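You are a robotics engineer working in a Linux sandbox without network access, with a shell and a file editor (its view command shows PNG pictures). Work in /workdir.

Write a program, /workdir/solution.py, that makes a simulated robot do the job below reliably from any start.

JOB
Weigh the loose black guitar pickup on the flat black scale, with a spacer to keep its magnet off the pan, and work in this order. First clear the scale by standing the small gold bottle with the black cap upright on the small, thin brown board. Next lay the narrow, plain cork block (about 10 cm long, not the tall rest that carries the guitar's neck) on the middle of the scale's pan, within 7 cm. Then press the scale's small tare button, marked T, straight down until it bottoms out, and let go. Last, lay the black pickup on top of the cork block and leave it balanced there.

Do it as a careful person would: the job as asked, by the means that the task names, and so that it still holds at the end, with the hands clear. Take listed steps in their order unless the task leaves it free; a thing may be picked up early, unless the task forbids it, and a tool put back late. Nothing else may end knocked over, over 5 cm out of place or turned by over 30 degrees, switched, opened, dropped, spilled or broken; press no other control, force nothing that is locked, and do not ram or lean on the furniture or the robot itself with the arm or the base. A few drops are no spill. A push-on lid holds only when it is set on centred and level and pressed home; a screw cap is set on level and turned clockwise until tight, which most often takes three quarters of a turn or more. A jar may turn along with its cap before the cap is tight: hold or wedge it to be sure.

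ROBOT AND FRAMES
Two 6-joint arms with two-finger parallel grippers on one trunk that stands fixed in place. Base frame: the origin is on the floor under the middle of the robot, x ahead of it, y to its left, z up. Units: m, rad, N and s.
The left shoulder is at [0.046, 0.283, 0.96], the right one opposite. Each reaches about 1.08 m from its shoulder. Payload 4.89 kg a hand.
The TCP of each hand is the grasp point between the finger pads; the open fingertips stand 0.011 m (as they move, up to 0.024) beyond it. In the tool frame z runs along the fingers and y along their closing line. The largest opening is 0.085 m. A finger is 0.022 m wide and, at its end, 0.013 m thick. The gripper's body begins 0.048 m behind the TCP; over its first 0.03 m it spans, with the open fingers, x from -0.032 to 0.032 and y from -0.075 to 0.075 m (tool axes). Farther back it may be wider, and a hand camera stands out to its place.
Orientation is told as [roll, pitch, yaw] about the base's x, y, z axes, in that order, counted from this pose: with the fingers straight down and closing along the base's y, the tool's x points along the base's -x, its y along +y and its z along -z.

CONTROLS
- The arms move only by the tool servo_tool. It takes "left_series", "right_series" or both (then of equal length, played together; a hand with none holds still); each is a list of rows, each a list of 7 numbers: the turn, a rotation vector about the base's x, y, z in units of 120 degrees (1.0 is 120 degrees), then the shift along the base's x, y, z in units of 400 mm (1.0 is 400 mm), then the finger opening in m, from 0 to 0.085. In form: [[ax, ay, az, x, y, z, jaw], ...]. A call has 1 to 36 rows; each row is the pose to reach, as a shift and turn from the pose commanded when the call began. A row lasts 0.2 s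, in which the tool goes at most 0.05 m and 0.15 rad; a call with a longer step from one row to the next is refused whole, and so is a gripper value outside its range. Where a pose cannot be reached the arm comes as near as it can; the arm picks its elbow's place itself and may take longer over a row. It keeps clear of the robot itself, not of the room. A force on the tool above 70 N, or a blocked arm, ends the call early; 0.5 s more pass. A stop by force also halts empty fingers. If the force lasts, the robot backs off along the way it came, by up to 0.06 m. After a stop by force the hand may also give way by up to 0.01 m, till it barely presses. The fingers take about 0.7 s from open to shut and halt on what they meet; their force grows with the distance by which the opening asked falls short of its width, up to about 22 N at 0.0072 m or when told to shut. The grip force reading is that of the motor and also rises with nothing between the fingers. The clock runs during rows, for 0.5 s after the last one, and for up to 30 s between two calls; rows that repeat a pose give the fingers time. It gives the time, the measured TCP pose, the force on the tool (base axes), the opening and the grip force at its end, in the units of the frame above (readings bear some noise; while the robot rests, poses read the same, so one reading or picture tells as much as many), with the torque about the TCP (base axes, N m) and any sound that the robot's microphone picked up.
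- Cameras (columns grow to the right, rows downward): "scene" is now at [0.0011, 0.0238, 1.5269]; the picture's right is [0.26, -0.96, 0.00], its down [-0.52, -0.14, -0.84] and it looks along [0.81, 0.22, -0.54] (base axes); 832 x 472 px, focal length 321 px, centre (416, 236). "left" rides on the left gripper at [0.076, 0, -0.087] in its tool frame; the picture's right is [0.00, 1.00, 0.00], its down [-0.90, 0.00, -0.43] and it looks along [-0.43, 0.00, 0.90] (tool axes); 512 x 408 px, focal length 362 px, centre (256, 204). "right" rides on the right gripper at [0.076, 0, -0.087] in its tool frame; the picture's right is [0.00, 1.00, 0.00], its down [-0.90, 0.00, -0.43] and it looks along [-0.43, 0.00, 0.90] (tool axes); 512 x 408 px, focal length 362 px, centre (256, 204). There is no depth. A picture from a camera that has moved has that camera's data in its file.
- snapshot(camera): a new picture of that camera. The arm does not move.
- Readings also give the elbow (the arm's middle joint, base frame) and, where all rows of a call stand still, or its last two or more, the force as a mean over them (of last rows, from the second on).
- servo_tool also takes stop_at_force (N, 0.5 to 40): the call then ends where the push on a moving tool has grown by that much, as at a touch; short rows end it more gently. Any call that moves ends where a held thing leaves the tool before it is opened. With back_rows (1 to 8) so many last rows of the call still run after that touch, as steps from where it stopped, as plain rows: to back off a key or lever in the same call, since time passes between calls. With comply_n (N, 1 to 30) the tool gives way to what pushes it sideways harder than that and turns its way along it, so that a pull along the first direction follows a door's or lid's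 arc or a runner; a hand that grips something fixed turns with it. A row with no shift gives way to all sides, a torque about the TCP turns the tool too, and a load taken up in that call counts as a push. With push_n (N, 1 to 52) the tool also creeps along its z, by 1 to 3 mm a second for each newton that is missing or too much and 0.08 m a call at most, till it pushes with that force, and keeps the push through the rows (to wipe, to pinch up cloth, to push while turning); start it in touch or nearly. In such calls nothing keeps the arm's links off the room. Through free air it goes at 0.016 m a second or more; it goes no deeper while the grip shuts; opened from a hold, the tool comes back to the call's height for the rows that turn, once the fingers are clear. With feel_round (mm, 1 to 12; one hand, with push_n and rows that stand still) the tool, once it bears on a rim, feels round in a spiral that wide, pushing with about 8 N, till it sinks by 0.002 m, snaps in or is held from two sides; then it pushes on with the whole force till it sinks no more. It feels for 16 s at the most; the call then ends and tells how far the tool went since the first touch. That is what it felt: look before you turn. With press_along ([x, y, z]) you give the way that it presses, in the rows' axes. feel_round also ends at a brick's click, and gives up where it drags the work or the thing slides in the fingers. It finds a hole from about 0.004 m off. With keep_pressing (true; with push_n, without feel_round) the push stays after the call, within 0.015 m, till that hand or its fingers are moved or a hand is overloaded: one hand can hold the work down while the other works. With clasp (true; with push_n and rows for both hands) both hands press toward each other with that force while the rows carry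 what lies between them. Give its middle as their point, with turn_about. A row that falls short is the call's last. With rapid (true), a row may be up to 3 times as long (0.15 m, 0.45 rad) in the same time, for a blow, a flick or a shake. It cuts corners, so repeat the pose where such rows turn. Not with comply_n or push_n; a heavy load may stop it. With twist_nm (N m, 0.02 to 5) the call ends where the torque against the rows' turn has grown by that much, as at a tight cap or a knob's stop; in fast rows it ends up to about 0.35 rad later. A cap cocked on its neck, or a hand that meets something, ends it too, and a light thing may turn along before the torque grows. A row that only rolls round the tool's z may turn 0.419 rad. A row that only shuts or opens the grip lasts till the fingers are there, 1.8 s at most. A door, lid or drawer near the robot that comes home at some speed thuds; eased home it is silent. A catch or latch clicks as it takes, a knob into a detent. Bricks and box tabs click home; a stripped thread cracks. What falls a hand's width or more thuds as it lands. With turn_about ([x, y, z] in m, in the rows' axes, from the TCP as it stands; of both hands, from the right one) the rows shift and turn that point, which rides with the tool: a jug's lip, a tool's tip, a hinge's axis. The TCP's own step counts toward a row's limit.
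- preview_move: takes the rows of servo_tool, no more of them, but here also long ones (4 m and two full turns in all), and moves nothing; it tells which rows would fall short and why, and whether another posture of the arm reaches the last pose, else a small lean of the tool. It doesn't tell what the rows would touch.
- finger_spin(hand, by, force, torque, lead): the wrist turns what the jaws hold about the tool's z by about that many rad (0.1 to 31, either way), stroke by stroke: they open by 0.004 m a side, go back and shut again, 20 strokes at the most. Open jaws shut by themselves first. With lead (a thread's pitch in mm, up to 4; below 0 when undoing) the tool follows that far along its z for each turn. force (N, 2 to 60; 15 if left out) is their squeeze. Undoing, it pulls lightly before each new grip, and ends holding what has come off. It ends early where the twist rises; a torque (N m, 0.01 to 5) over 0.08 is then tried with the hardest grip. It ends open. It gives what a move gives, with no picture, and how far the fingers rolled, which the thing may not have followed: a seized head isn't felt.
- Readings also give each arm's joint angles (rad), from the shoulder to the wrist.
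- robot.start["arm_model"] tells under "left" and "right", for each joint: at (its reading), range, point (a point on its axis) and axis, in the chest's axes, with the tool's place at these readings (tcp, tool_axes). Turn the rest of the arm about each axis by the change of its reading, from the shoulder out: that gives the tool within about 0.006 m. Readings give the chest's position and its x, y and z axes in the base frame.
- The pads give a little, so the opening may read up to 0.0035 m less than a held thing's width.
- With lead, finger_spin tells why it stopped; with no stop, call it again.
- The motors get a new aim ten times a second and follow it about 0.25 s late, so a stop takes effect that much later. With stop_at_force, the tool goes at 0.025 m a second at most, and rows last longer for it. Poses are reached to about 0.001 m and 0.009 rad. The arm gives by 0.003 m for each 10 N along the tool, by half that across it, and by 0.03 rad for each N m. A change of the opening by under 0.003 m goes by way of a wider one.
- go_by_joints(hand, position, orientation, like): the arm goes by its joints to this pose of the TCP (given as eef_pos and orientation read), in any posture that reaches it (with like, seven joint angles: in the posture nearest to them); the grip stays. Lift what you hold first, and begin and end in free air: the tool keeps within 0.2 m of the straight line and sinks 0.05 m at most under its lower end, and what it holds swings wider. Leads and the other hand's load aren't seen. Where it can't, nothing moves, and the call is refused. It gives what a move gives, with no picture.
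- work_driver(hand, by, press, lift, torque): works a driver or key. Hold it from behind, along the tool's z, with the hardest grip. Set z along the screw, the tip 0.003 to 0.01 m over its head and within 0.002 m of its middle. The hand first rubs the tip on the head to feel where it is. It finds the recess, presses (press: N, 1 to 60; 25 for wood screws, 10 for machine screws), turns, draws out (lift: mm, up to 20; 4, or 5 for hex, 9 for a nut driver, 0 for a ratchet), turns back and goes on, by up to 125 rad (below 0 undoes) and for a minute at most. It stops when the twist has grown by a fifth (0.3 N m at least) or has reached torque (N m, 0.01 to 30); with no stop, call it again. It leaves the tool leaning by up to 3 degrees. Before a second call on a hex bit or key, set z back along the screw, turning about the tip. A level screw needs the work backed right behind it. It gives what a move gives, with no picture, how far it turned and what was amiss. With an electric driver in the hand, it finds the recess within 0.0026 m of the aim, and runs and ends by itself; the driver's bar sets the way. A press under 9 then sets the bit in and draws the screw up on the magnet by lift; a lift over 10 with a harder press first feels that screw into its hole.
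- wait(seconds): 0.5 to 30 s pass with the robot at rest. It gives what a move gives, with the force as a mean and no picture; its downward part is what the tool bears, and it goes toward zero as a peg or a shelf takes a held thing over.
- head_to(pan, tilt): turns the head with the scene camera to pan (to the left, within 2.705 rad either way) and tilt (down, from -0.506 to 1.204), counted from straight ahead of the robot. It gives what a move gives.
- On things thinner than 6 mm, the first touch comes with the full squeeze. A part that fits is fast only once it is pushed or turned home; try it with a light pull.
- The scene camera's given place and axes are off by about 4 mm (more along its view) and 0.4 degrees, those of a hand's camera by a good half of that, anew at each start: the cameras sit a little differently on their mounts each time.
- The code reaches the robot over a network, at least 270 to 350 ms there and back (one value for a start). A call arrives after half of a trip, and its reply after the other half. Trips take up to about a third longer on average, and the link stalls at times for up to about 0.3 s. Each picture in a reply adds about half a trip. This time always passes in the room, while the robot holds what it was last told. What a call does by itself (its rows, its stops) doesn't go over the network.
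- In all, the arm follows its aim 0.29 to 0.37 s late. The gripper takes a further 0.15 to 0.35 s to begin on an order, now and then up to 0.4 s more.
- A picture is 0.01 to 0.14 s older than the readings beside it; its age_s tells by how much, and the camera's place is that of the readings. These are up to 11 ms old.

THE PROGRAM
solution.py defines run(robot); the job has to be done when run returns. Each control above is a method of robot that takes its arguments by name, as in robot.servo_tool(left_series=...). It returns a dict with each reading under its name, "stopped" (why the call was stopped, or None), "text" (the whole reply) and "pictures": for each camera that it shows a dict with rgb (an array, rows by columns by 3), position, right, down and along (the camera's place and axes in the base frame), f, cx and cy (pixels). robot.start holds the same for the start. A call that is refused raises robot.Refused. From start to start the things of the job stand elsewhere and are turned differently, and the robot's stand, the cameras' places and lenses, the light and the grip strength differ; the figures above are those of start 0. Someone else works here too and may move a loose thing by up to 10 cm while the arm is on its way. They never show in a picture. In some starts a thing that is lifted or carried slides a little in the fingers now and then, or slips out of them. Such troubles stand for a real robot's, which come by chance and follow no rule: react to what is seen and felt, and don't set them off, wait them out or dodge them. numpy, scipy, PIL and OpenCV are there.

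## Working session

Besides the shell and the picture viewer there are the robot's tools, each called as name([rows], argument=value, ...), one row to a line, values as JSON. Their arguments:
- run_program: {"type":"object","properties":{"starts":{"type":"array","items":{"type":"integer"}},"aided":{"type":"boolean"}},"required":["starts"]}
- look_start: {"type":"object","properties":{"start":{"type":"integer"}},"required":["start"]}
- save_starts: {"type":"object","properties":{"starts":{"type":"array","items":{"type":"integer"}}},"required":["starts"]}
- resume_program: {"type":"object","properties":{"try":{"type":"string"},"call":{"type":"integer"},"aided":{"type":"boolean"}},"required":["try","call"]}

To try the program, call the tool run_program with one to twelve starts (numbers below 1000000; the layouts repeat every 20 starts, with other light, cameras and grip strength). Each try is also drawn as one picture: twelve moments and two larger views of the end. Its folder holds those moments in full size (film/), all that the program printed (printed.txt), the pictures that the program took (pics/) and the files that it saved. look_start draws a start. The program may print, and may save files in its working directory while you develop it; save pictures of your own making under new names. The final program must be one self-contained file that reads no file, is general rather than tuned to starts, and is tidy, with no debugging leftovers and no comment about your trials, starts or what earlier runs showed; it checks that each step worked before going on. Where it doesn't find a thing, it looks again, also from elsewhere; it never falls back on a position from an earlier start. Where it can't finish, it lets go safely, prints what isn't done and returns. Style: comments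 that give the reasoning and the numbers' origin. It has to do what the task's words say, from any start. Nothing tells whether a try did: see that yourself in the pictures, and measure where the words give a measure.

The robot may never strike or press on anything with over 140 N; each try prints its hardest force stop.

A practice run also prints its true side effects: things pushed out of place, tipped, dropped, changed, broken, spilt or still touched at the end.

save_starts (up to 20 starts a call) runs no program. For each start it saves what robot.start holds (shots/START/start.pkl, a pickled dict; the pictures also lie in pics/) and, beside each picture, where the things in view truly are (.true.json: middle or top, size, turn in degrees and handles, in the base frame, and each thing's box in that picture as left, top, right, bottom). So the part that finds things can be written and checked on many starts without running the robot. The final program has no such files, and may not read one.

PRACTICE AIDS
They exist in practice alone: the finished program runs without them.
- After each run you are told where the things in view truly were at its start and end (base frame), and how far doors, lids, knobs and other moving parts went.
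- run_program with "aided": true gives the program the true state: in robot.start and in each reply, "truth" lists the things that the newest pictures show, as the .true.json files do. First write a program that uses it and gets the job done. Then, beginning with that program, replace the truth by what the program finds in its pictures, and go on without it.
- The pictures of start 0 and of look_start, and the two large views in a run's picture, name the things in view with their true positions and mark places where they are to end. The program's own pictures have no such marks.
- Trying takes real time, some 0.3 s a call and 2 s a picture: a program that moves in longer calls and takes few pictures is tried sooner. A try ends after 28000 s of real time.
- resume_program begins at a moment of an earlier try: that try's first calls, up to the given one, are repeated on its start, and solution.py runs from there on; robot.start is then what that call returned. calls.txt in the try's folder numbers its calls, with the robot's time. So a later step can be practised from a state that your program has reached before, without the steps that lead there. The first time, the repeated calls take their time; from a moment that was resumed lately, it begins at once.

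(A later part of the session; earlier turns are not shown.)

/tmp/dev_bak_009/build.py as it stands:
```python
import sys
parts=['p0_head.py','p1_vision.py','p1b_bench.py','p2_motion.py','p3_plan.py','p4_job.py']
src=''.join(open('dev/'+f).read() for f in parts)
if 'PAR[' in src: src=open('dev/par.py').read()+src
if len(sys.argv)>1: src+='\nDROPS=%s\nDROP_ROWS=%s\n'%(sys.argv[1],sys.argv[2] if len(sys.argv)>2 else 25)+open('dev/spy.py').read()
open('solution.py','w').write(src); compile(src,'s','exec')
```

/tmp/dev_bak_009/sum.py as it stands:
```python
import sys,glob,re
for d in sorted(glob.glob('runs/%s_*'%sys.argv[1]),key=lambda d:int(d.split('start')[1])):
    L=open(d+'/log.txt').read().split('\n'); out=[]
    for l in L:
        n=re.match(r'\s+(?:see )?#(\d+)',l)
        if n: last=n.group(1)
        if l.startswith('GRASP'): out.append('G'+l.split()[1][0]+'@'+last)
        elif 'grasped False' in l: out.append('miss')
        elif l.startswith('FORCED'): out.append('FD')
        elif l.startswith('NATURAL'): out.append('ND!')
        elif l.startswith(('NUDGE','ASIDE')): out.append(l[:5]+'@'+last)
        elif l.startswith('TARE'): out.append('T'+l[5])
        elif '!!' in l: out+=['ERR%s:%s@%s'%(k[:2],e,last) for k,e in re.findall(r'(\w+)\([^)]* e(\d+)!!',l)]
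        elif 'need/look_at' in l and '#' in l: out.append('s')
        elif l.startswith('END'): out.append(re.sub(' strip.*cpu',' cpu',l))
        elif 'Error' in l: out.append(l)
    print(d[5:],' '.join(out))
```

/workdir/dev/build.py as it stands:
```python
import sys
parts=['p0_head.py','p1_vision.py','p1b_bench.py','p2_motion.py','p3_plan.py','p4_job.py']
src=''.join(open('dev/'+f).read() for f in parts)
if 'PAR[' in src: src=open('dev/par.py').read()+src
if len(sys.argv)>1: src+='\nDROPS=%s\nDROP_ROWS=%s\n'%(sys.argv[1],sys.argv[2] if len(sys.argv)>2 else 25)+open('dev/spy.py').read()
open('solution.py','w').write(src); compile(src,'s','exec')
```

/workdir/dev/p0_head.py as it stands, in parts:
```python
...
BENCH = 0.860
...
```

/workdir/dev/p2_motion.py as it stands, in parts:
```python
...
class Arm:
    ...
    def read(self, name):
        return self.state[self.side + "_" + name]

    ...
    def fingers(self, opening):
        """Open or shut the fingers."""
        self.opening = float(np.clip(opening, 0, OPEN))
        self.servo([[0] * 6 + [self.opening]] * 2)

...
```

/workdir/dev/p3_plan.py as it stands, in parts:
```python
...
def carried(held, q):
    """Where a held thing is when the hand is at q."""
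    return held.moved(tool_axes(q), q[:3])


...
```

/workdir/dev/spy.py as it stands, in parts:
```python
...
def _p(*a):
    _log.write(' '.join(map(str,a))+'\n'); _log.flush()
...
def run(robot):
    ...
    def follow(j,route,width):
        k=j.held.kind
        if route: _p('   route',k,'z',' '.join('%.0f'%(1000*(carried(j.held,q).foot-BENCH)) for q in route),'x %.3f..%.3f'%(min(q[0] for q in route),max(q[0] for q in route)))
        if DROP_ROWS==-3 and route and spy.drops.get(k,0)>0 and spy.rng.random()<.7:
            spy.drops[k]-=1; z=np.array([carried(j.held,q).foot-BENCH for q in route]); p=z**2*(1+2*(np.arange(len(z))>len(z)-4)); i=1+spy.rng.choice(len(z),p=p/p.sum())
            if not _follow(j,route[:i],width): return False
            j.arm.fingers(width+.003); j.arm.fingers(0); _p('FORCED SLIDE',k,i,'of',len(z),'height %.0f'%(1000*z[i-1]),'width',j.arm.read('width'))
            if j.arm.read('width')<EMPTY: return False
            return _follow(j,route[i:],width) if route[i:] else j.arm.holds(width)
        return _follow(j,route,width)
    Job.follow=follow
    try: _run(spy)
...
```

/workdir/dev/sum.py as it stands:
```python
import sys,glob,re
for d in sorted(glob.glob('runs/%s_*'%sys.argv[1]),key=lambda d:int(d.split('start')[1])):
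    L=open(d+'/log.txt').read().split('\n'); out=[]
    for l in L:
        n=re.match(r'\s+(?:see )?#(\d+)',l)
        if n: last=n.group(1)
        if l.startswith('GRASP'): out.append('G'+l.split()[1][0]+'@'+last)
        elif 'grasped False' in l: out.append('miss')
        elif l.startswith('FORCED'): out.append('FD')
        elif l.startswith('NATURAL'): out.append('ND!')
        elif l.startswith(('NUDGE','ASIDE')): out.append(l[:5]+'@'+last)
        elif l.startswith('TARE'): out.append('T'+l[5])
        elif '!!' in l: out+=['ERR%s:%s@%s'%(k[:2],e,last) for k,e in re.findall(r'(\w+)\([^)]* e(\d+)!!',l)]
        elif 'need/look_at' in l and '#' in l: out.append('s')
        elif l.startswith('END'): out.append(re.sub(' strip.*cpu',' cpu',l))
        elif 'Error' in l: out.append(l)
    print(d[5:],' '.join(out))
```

View /workdir/dev/m1.png

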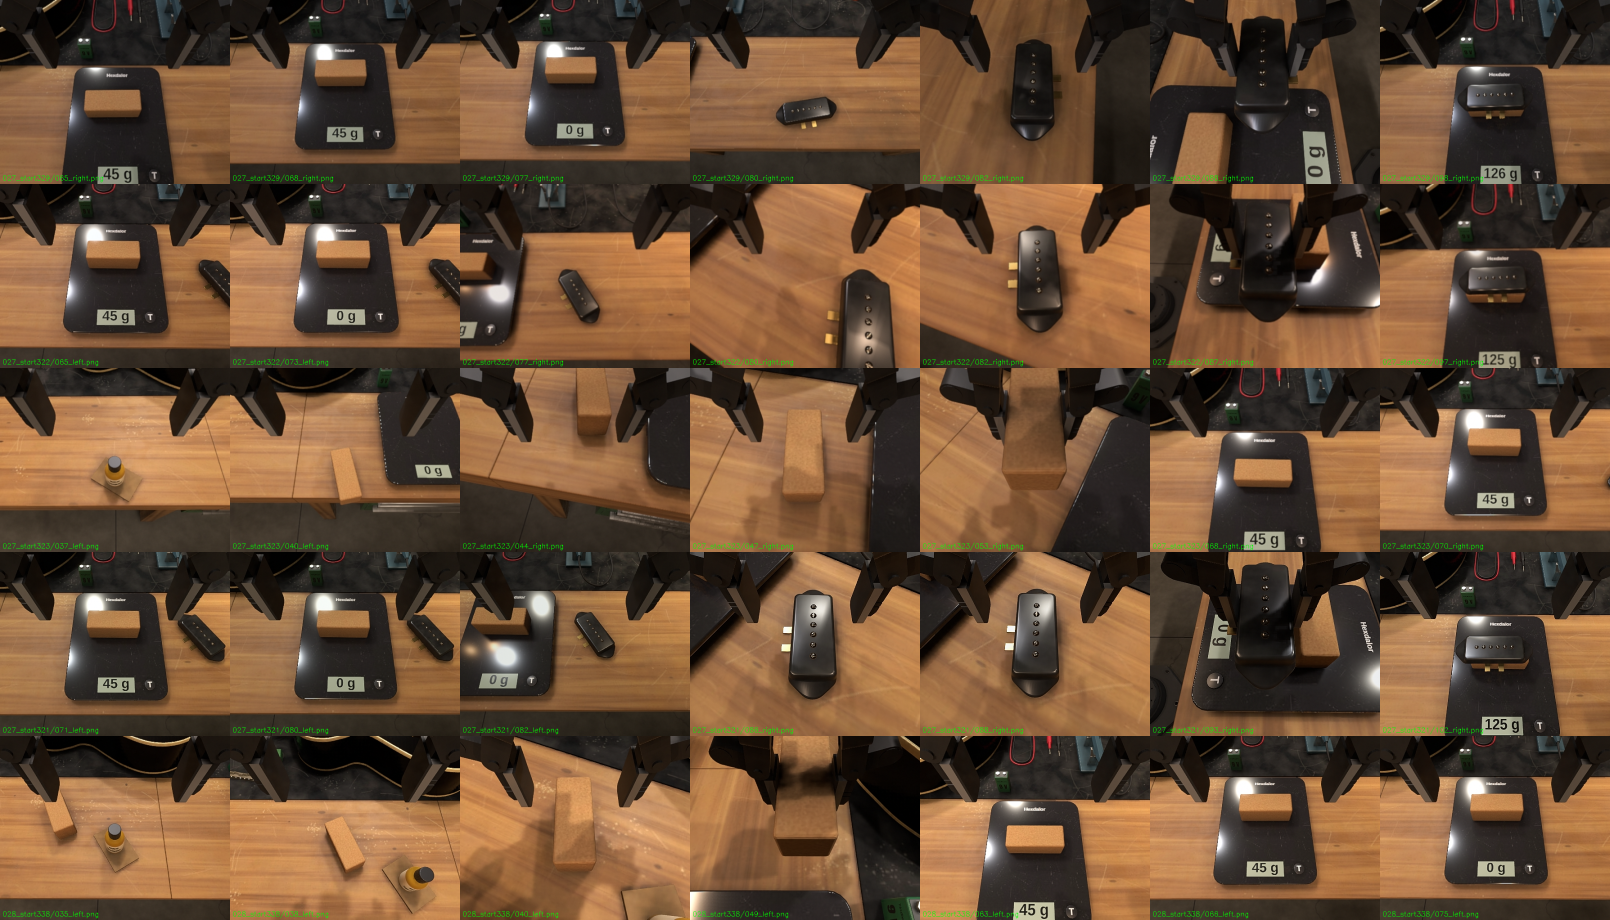

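View /workdir/runs/027_start329/film.png

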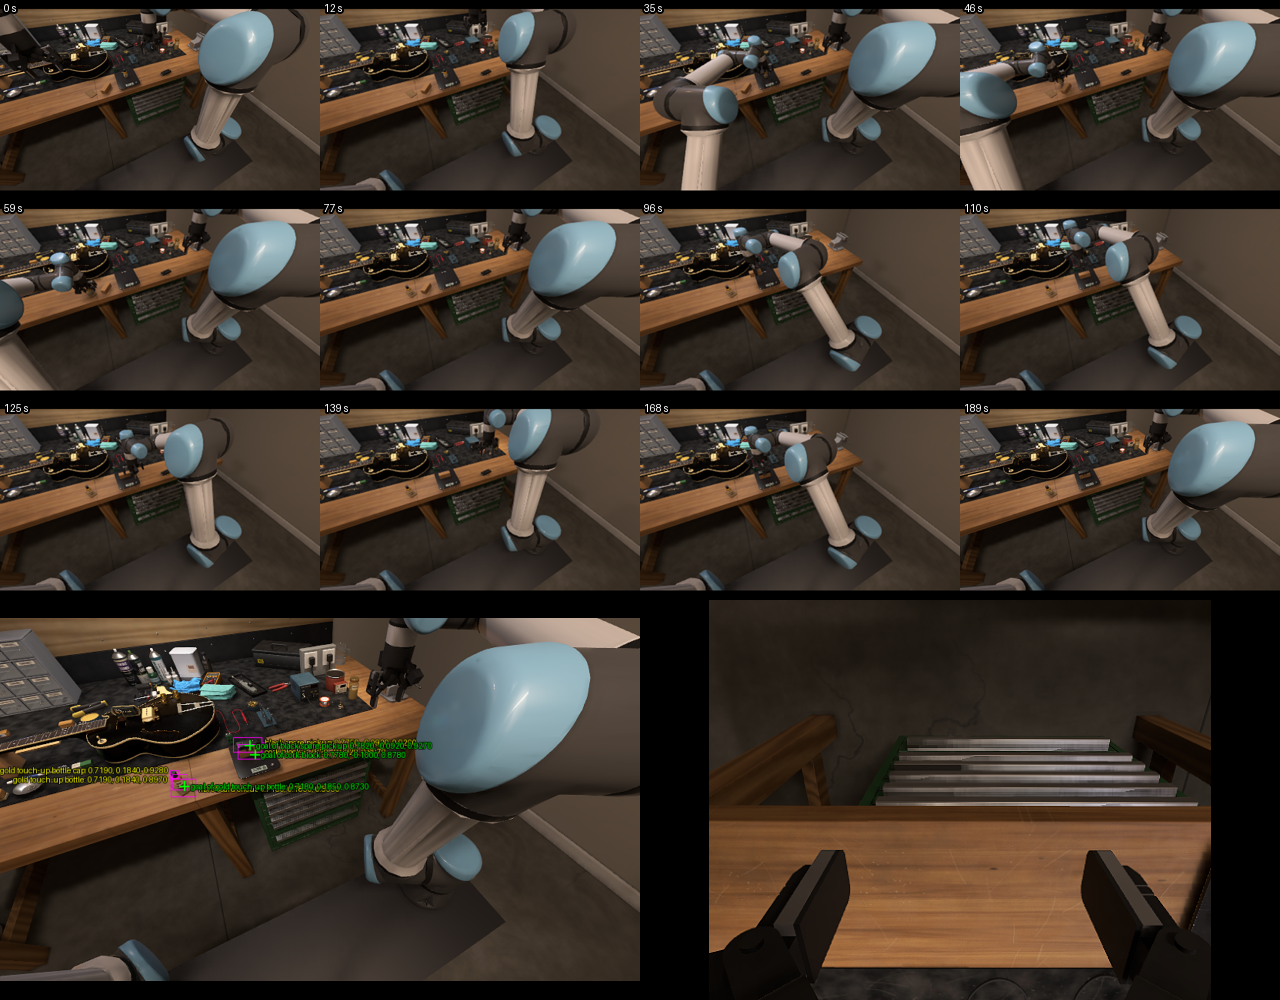

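run_program(starts=[102,238,270,286])

```text
start 102: the program ran to its end; ended at 183 s after 76 calls; force stops 0; side effects: none; picture: runs/029_start102/film.png
truly, at the start (base frame, m): gold touch-up bottle middle [0.778, -0.1, 0.909], turned -90.0 degrees; fibreboard offcut middle [0.728, 0.48, 0.863], turned 31.0 degrees; cork block middle [0.789, 0.073, 0.879], turned -86.0 degrees; parts scale pan top [0.778, -0.1, 0.878], turned -90.0 degrees; parts scale tare button middle [0.674, -0.155, 0.879], slid to -0.0 (shut 0.0, open 0.002); black spare pickup middle [0.735, -0.292, 0.87], turned -151.0 degrees; gold touch-up bottle cap middle [0.778, -0.1, 0.94], turned -90.0 degrees; parts scale middle [0.76, -0.1, 0.869], turned -90.0 degrees
truly, at the end (base frame, m): gold touch-up bottle middle [0.73, 0.479, 0.897], turned -75.0 degrees; fibreboard offcut middle [0.728, 0.48, 0.863], turned 31.0 degrees; cork block middle [0.778, -0.099, 0.897], turned -90.0 degrees; parts scale pan top [0.778, -0.1, 0.878], turned -90.0 degrees; black spare pickup middle [0.773, -0.093, 0.926], turned -86.0 degrees; gold touch-up bottle cap middle [0.73, 0.479, 0.928], turned -75.0 degrees
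truly, parts that move: parts scale tare button slides from 0 (shut) to 2 (open) mm: -0 at the start, -0 to 2 on the way, -0 at the end; pickup selector switch turns from -22 (shut) to 22 (open) degrees: -0 at the start, -0 to -0 on the way, -0 at the end; bass thumbwheel turns from 0 (shut) to 360 (open) degrees: 0 at the start, 0 to 0 on the way, 0 at the end; tailpiece turns from 0 (shut) to 110 (open) degrees: -0 at the start, -0 to -0 on the way, -0 at the end; top tool chest drawer slides from 0 (shut) to 375 (open) mm: 0 at the start, 0 to 0 on the way, 0 at the end; neck volume knob turns from 0 (shut) to 300 (open) degrees: 0 at the start, 0 to 0 on the way, 0 at the end; second tool chest drawer slides from 0 (shut) to 375 (open) mm: 0 at the start, 0 to 0 on the way, 0 at the end; spare pot's shaft turns from 0 (shut) to 300 (open) degrees: 0 at the start, 0 to 0 on the way, 0 at the end
Done: bottle on the board, cork on the pan, scale tared, pickup on the cork.

start 238: the program ran to its end; ended at 185 s after 81 calls; force stops 0; side effects: none; picture: runs/029_start238/film.png
truly, at the start (base frame, m): gold touch-up bottle middle [0.728, -0.05, 0.909], turned -90.0 degrees; fibreboard offcut middle [0.668, 0.292, 0.863], turned 14.0 degrees; cork block middle [0.729, 0.4, 0.879], turned -155.0 degrees; parts scale pan top [0.728, -0.05, 0.878], turned -90.0 degrees; parts scale tare button middle [0.624, -0.105, 0.879], slid to -0.0 (shut 0.0, open 0.002); black spare pickup middle [0.612, -0.478, 0.87], turned -107.0 degrees; gold touch-up bottle cap middle [0.728, -0.05, 0.94], turned -90.0 degrees; parts scale middle [0.71, -0.05, 0.869], turned -90.0 degrees; green battery middle [0.86, 0.015, 0.887], turned -90.0 degrees
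truly, at the end (base frame, m): gold touch-up bottle middle [0.668, 0.293, 0.897], turned -87.0 degrees; fibreboard offcut middle [0.668, 0.292, 0.863], turned 14.0 degrees; cork block middle [0.727, -0.049, 0.897], turned -90.0 degrees; parts scale pan top [0.728, -0.05, 0.878], turned -90.0 degrees; parts scale tare button middle [0.624, -0.105, 0.879], slid to -0.0 (shut 0.0, open 0.002); black spare pickup middle [0.722, -0.046, 0.926], turned -90.0 degrees; gold touch-up bottle cap middle [0.668, 0.293, 0.928], turned -87.0 degrees
truly, parts that move: parts scale tare button slides from 0 (shut) to 2 (open) mm: -0 at the start, -0 to 2 on the way, -0 at the end; pickup selector switch turns from -22 (shut) to 22 (open) degrees: -0 at the start, -0 to -0 on the way, -0 at the end; bass thumbwheel turns from 0 (shut) to 360 (open) degrees: 0 at the start, 0 to 0 on the way, 0 at the end; tailpiece turns from 0 (shut) to 110 (open) degrees: -0 at the start, -0 to -0 on the way, -0 at the end; top tool chest drawer slides from 0 (shut) to 375 (open) mm: 0 at the start, 0 to 0 on the way, 0 at the end; neck volume knob turns from 0 (shut) to 300 (open) degrees: 0 at the start, 0 to 0 on the way, 0 at the end; neck tone knob turns from 0 (shut) to 300 (open) degrees: 0 at the start, 0 to 0 on the way, 0 at the end; second tool chest drawer slides from 0 (shut) to 375 (open) mm: 0 at the start, 0 to 0 on the way, 0 at the end
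Done: bottle on the board, cork on the pan, scale tared, pickup on the cork.

start 270: the program ran to its end; ended at 183 s after 78 calls; force stops 0; side effects: none; picture: runs/029_start270/film.png
truly, at the start (base frame, m): gold touch-up bottle middle [0.828, -0.05, 0.909], turned -90.0 degrees; fibreboard offcut middle [0.73, 0.465, 0.863], turned -129.0 degrees; cork block middle [0.761, 0.114, 0.879], turned 179.0 degrees; parts scale pan top [0.828, -0.05, 0.878], turned -90.0 degrees; parts scale tare button middle [0.724, -0.105, 0.879], slid to -0.0 (shut 0.0, open 0.002); black spare pickup middle [0.782, -0.467, 0.87], turned -11.0 degrees; gold touch-up bottle cap middle [0.828, -0.05, 0.94], turned -90.0 degrees; parts scale middle [0.81, -0.05, 0.869], turned -90.0 degrees
truly, at the end (base frame, m): gold touch-up bottle middle [0.733, 0.464, 0.897], turned -74.0 degrees; fibreboard offcut middle [0.73, 0.465, 0.863], turned -129.0 degrees; cork block middle [0.822, -0.045, 0.897], turned -92.0 degrees; parts scale pan top [0.828, -0.05, 0.878], turned -90.0 degrees; parts scale tare button middle [0.724, -0.105, 0.879], slid to -0.0 (shut 0.0, open 0.002); black spare pickup middle [0.822, -0.037, 0.926], turned 89.0 degrees; gold touch-up bottle cap middle [0.733, 0.464, 0.928], turned -74.0 degrees
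truly, parts that move: parts scale tare button slides from 0 (shut) to 2 (open) mm: -0 at the start, -0 to 2 on the way, -0 at the end; pickup selector switch turns from -22 (shut) to 22 (open) degrees: -0 at the start, -0 to -0 on the way, -0 at the end; bass thumbwheel turns from 0 (shut) to 360 (open) degrees: 0 at the start, 0 to 0 on the way, 0 at the end; tailpiece turns from 0 (shut) to 110 (open) degrees: -0 at the start, -0 to -0 on the way, -0 at the end; top tool chest drawer slides from 0 (shut) to 375 (open) mm: 0 at the start, 0 to 0 on the way, 0 at the end; neck volume knob turns from 0 (shut) to 300 (open) degrees: 0 at the start, 0 to 0 on the way, 0 at the end; second tool chest drawer slides from 0 (shut) to 375 (open) mm: 0 at the start, 0 to 0 on the way, 0 at the end; spare pot's shaft turns from 0 (shut) to 300 (open) degrees: 0 at the start, 0 to 0 on the way, 0 at the end
Done: bottle on the board, cork on the pan, scale tared, pickup on the cork.

start 286: the program ran to its end; ended at 199 s after 82 calls; force stops 0; side effects: none; picture: runs/029_start286/film.png
truly, at the start (base frame, m): gold touch-up bottle middle [0.778, -0.1, 0.909], turned -90.0 degrees; fibreboard offcut middle [0.816, 0.501, 0.863], turned 175.0 degrees; cork block middle [0.839, 0.051, 0.879], turned -118.0 degrees; parts scale pan top [0.778, -0.1, 0.878], turned -90.0 degrees; parts scale tare button middle [0.674, -0.155, 0.879], slid to -0.0 (shut 0.0, open 0.002); black spare pickup middle [0.71, -0.42, 0.87], turned -37.0 degrees; gold touch-up bottle cap middle [0.778, -0.1, 0.94], turned -90.0 degrees; parts scale middle [0.76, -0.1, 0.869], turned -90.0 degrees
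truly, at the end (base frame, m): gold touch-up bottle middle [0.819, 0.503, 0.897], turned -88.0 degrees; fibreboard offcut middle [0.816, 0.501, 0.863], turned 175.0 degrees; cork block middle [0.778, -0.094, 0.897], turned -89.0 degrees; parts scale pan top [0.778, -0.1, 0.878], turned -90.0 degrees; black spare pickup middle [0.771, -0.092, 0.926], turned -88.0 degrees; gold touch-up bottle cap middle [0.819, 0.503, 0.928], turned -88.0 degrees
truly, parts that move: parts scale tare button slides from 0 (shut) to 2 (open) mm: -0 at the start, -0 to 2 on the way, -0 at the end; pickup selector switch turns from -22 (shut) to 22 (open) degrees: -0 at the start, -0 to -0 on the way, -0 at the end; bass thumbwheel turns from 0 (shut) to 360 (open) degrees: 0 at the start, 0 to 0 on the way, 0 at the end; tailpiece turns from 0 (shut) to 110 (open) degrees: -0 at the start, -0 to -0 on the way, -0 at the end; top tool chest drawer slides from 0 (shut) to 375 (open) mm: 0 at the start, 0 to 0 on the way, 0 at the end; second tool chest drawer slides from 0 (shut) to 375 (open) mm: 0 at the start, 0 to 0 on the way, 0 at the end; third tool chest drawer slides from 0 (shut) to 375 (open) mm: 0 at the start, 0 to 0 on the way, 0 at the end
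Done: bottle on the board, cork on the pan, scale tared, pickup on the cork.
```

```bash
cd /workdir && for d in runs/029_*; do echo -n "${d#runs/} snaps=$(grep -c snapshot $d/calls.txt) "; awk '{printf "%s", ($4=="snapshot"?"P":".")}' $d/calls.txt; echo; done
```

```text
029_start102 snaps=18 ..P.P..P.P.P.....P........P.P.P...P..........P.P......P..P.P...P.......P..P.
029_start238 snaps=18 ..P.P..P.P.P.......P.......P.P.P.....P..........P.P......P..P.P...P.........P..P.
029_start270 snaps=18 ..P.P..P.P.P.....P.......P.P..P...P...........P.P......P.P.P...P.........P..P.
029_start286 snaps=21 ..P.P..P.P.P.....P.......P.P..P.P.P.P...P..........P.P......P.P.P...P........P..P.
```

```bash
cd /workdir && python3 - <<'E'
p='dev/spy.py'; s=open(p).read()
s=s.replace("        return _follow(j,route,width)\n","""        if DROP_ROWS==-5 and 0<len(route)<=3 and spy.drops.get(k,0)>0:
            spy.drops[k]-=1; j.arm.fingers(width+.003); j.arm.fingers(0); _p('FORCED SLIDE',k,'height %.0f'%(1000*(carried(j.held,j.arm.q).foot-BENCH)),'width',j.arm.read('width'))
        return _follow(j,route,width)
""")
open(p,'w').write(s)
E
python3 dev/build.py "dict(bottle=1,cork=1,pickup=1)" -5
```

```text
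(no output)
```

run_program(starts=[68,74,65,77], aided=true)

```text
start 68: the program ran to its end; ended at 295 s after 131 calls; force stops 0; side effects: none; picture: runs/030_start68/film.png
truly, at the start (base frame, m): gold touch-up bottle middle [0.778, 0.0, 0.909], turned -90.0 degrees; fibreboard offcut middle [0.805, 0.311, 0.863], turned -3.0 degrees; cork block middle [0.776, 0.186, 0.879], turned -1.0 degrees; parts scale pan top [0.778, 0.0, 0.878], turned -90.0 degrees; black spare pickup middle [0.808, -0.336, 0.87], turned 57.0 degrees; gold touch-up bottle cap middle [0.778, 0.0, 0.94], turned -90.0 degrees; parts scale middle [0.76, 0.0, 0.869], turned -90.0 degrees
truly, at the end (base frame, m): gold touch-up bottle middle [0.804, 0.314, 0.897], turned -92.0 degrees; fibreboard offcut middle [0.802, 0.317, 0.863], turned -1.0 degrees; cork block middle [0.779, -0.001, 0.897], turned -89.0 degrees; parts scale pan top [0.778, 0.0, 0.878], turned -90.0 degrees; black spare pickup middle [0.782, -0.006, 0.926], turned 89.0 degrees; gold touch-up bottle cap middle [0.804, 0.314, 0.928], turned -92.0 degrees
truly, parts that move: parts scale tare button slides from 0 (shut) to 2 (open) mm: -0 at the start, -0 to 2 on the way, -0 at the end; pickup selector switch turns from -22 (shut) to 22 (open) degrees: -0 at the start, -0 to -0 on the way, -0 at the end; bass thumbwheel turns from 0 (shut) to 360 (open) degrees: 0 at the start, 0 to 0 on the way, 0 at the end; tailpiece turns from 0 (shut) to 110 (open) degrees: -0 at the start, -0 to -0 on the way, -0 at the end; top tool chest drawer slides from 0 (shut) to 375 (open) mm: 0 at the start, 0 to 0 on the way, 0 at the end; second tool chest drawer slides from 0 (shut) to 375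 (open) mm: 0 at the start, 0 to 0 on the way, 0 at the end; soldering station switch turns from -20 (shut) to 20 (open) degrees: -20 at the start, -20 to -20 on the way, -20 at the end; heat dial turns from 0 (shut) to 180 (open) degrees: 0 at the start, 0 to 0 on the way, 0 at the end
Done: bottle on the board, cork on the pan, scale tared, pickup on the cork.

start 74: the program ran to its end; ended at 268 s after 114 calls; force stops 0; side effects: none; picture: runs/030_start74/film.png
truly, at the start (base frame, m): gold touch-up bottle middle [0.828, -0.05, 0.909], turned -90.0 degrees; fibreboard offcut middle [0.807, 0.359, 0.863], turned -137.0 degrees; cork block middle [0.845, 0.137, 0.879], turned -13.0 degrees; parts scale pan top [0.828, -0.05, 0.878], turned -90.0 degrees; parts scale tare button middle [0.724, -0.105, 0.879], slid to -0.0 (shut 0.0, open 0.002); black spare pickup middle [0.837, -0.477, 0.87], turned 0.0 degrees; gold touch-up bottle cap middle [0.828, -0.05, 0.94], turned -90.0 degrees; parts scale middle [0.81, -0.05, 0.869], turned -90.0 degrees
truly, at the end (base frame, m): gold touch-up bottle middle [0.813, 0.369, 0.897], turned -82.0 degrees; fibreboard offcut middle [0.813, 0.37, 0.863], turned -136.0 degrees; cork block middle [0.83, -0.048, 0.897], turned -90.0 degrees; parts scale pan top [0.828, -0.05, 0.878], turned -90.0 degrees; parts scale tare button middle [0.724, -0.105, 0.879], slid to -0.0 (shut 0.0, open 0.002); black spare pickup middle [0.834, -0.047, 0.926], turned 90.0 degrees; gold touch-up bottle cap middle [0.813, 0.369, 0.928], turned -82.0 degrees
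truly, parts that move: parts scale tare button slides from 0 (shut) to 2 (open) mm: -0 at the start, -0 to 2 on the way, -0 at the end; pickup selector switch turns from -22 (shut) to 22 (open) degrees: -0 at the start, -0 to -0 on the way, -0 at the end; bass thumbwheel turns from 0 (shut) to 360 (open) degrees: 0 at the start, 0 to 0 on the way, 0 at the end; tailpiece turns from 0 (shut) to 110 (open) degrees: -0 at the start, -0 to -0 on the way, -0 at the end; top tool chest drawer slides from 0 (shut) to 375 (open) mm: 0 at the start, 0 to 0 on the way, 0 at the end; neck volume knob turns from 0 (shut) to 300 (open) degrees: 0 at the start, 0 to 0 on the way, 0 at the end; second tool chest drawer slides from 0 (shut) to 375 (open) mm: 0 at the start, 0 to 0 on the way, 0 at the end; soldering station switch turns from -20 (shut) to 20 (open) degrees: -20 at the start, -20 to -20 on the way, -20 at the end
Done: bottle on the board, cork on the pan, scale tared, pickup on the cork.

start 65: the program ran to its end; ended at 254 s after 113 calls; force stops 0; side effects: none; picture: runs/030_start65/film.png
truly, at the start (base frame, m): gold touch-up bottle middle [0.728, -0.05, 0.909], turned -90.0 degrees; fibreboard offcut middle [0.637, 0.359, 0.863], turned -14.0 degrees; cork block middle [0.743, 0.085, 0.879], turned 161.0 degrees; parts scale pan top [0.728, -0.05, 0.878], turned -90.0 degrees; parts scale tare button middle [0.624, -0.105, 0.879], slid to -0.0 (shut 0.0, open 0.002); black spare pickup middle [0.767, -0.239, 0.87], turned -28.0 degrees; gold touch-up bottle cap middle [0.728, -0.05, 0.94], turned -90.0 degrees; parts scale middle [0.71, -0.05, 0.869], turned -90.0 degrees
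truly, at the end (base frame, m): gold touch-up bottle middle [0.637, 0.369, 0.897], turned -73.0 degrees; fibreboard offcut middle [0.635, 0.369, 0.863], turned -11.0 degrees; cork block middle [0.723, -0.049, 0.897], turned 90.0 degrees; parts scale pan top [0.728, -0.05, 0.878], turned -90.0 degrees; black spare pickup middle [0.719, -0.043, 0.926], turned -90.0 degrees; gold touch-up bottle cap middle [0.637, 0.369, 0.928], turned -73.0 degrees
truly, parts that move: parts scale tare button slides from 0 (shut) to 2 (open) mm: -0 at the start, -0 to 2 on the way, -0 at the end; pickup selector switch turns from -22 (shut) to 22 (open) degrees: -0 at the start, -0 to -0 on the way, -0 at the end; bass thumbwheel turns from 0 (shut) to 360 (open) degrees: 0 at the start, 0 to 0 on the way, 0 at the end; tailpiece turns from 0 (shut) to 110 (open) degrees: -0 at the start, -0 to -0 on the way, -0 at the end; top tool chest drawer slides from 0 (shut) to 375 (open) mm: 0 at the start, 0 to 0 on the way, 0 at the end; neck volume knob turns from 0 (shut) to 300 (open) degrees: 0 at the start, 0 to 0 on the way, 0 at the end; second tool chest drawer slides from 0 (shut) to 375 (open) mm: 0 at the start, 0 to 0 on the way, 0 at the end; soldering station switch turns from -20 (shut) to 20 (open) degrees: -20 at the start, -20 to -20 on the way, -20 at the end
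Done: bottle on the board, cork on the pan, scale tared, pickup on the cork.

start 77: the program ran to its end; ended at 266 s after 122 calls; force stops 0; side effects: none; picture: runs/030_start77/film.png
truly, at the start (base frame, m): gold touch-up bottle middle [0.728, 0.0, 0.909], turned -90.0 degrees; fibreboard offcut middle [0.755, 0.548, 0.863], turned -52.0 degrees; cork block middle [0.631, 0.261, 0.879], turned 141.0 degrees; parts scale pan top [0.728, 0.0, 0.878], turned -90.0 degrees; parts scale tare button middle [0.624, -0.055, 0.879], slid to -0.0 (shut 0.0, open 0.002); black spare pickup middle [0.705, -0.444, 0.87], turned -112.0 degrees; gold touch-up bottle cap middle [0.728, 0.0, 0.94], turned -90.0 degrees; parts scale middle [0.71, 0.0, 0.869], turned -90.0 degrees; green battery middle [0.86, 0.065, 0.887], turned -90.0 degrees
truly, at the end (base frame, m): gold touch-up bottle middle [0.757, 0.552, 0.897], turned -75.0 degrees; fibreboard offcut middle [0.757, 0.553, 0.863], turned -49.0 degrees; cork block middle [0.727, -0.002, 0.897], turned 90.0 degrees; parts scale pan top [0.728, 0.0, 0.878], turned -90.0 degrees; parts scale tare button middle [0.624, -0.055, 0.879], slid to -0.0 (shut 0.0, open 0.002); black spare pickup middle [0.722, -0.001, 0.926], turned -91.0 degrees; gold touch-up bottle cap middle [0.757, 0.552, 0.928], turned -75.0 degrees
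truly, parts that move: parts scale tare button slides from 0 (shut) to 2 (open) mm: -0 at the start, -0 to 2 on the way, -0 at the end; pickup selector switch turns from -22 (shut) to 22 (open) degrees: -0 at the start, -0 to -0 on the way, -0 at the end; bass thumbwheel turns from 0 (shut) to 360 (open) degrees: 0 at the start, 0 to 0 on the way, 0 at the end; tailpiece turns from 0 (shut) to 110 (open) degrees: -0 at the start, -0 to -0 on the way, -0 at the end; top tool chest drawer slides from 0 (shut) to 375 (open) mm: 0 at the start, 0 to 0 on the way, 0 at the end; neck volume knob turns from 0 (shut) to 300 (open) degrees: 0 at the start, 0 to 0 on the way, 0 at the end; second tool chest drawer slides from 0 (shut) to 375 (open) mm: 0 at the start, 0 to 0 on the way, 0 at the end; heat dial turns from 0 (shut) to 180 (open) degrees: 0 at the start, 0 to 0 on the way, 0 at the end
Done: bottle on the board, cork on the pan, scale tared, pickup on the cork.
```

```bash
cd /workdir && cp dev/solution_027.py solution.py; python3 dev/sum.py 030; for d in runs/030_*; do echo $d; grep -E "FORCED|truth (board|scale)" $d/log.txt | cut -c1-150; done
```

```text
030_start65 Gb@10 FD Gb@29 Gc@45 FD TT Gp@77 FD ERRsc:10@91 Gp@91 END [] cpu 43
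030_start68 Gb@10 FD Gb@31 Gc@46 FD Gc@60 TT Gp@89 ND! Gp@99 FD Gp@113 END [] cpu 40
030_start74 Gb@10 FD Gb@29 Gc@45 FD TT Gp@79 FD Gp@93 END [] cpu 50
030_start77 Gb@10 FD Gb@29 Gc@44 ND! Gc@54 FD TT Gp@86 FD Gp@100 END [] cpu 31
runs/030_start65
FORCED SLIDE bottle height 44 width 0.0188
      truth board [0.635 0.369 0.863] -11.0 0
FORCED SLIDE cork height 0 width 0.036
FORCED SLIDE pickup height 78 width 0.0
runs/030_start68
FORCED SLIDE bottle height 43 width 0.0188
      truth board [0.802 0.317 0.863] -1.0 0
FORCED SLIDE cork height 60 width 0.0001
FORCED SLIDE pickup height 78 width 0.0
runs/030_start74
FORCED SLIDE bottle height 42 width 0.0191
      truth board [0.813 0.37  0.863] -136.0 0
FORCED SLIDE cork height 0 width 0.036
FORCED SLIDE pickup height 80 width 0.0
runs/030_start77
FORCED SLIDE bottle height 44 width 0.0187
      truth board [0.757 0.553 0.863] -49.0 0
FORCED SLIDE cork height 0 width 0.0362
FORCED SLIDE pickup height 79 width 0.0001
```

```bash
cd /workdir && python3 dev/build.py && cmp solution.py dev/solution_027.py && echo same && tail -14 solution.py
```

```text
same
            self.set_down()
        self.park(self.arm)


def run(robot):
    job = Job(robot)
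    try:
        job.run()
    except (GiveUp, robot.Refused) as reason:
        print(f"Stopped: {reason}. Not done: {'; '.join(STEPS[step] for step in job.open_steps())}.")
    else:
        print("Done: bottle on the board, cork on the pan, scale tared, pickup on the cork.")
    finally:
        job.clear_hands()
```

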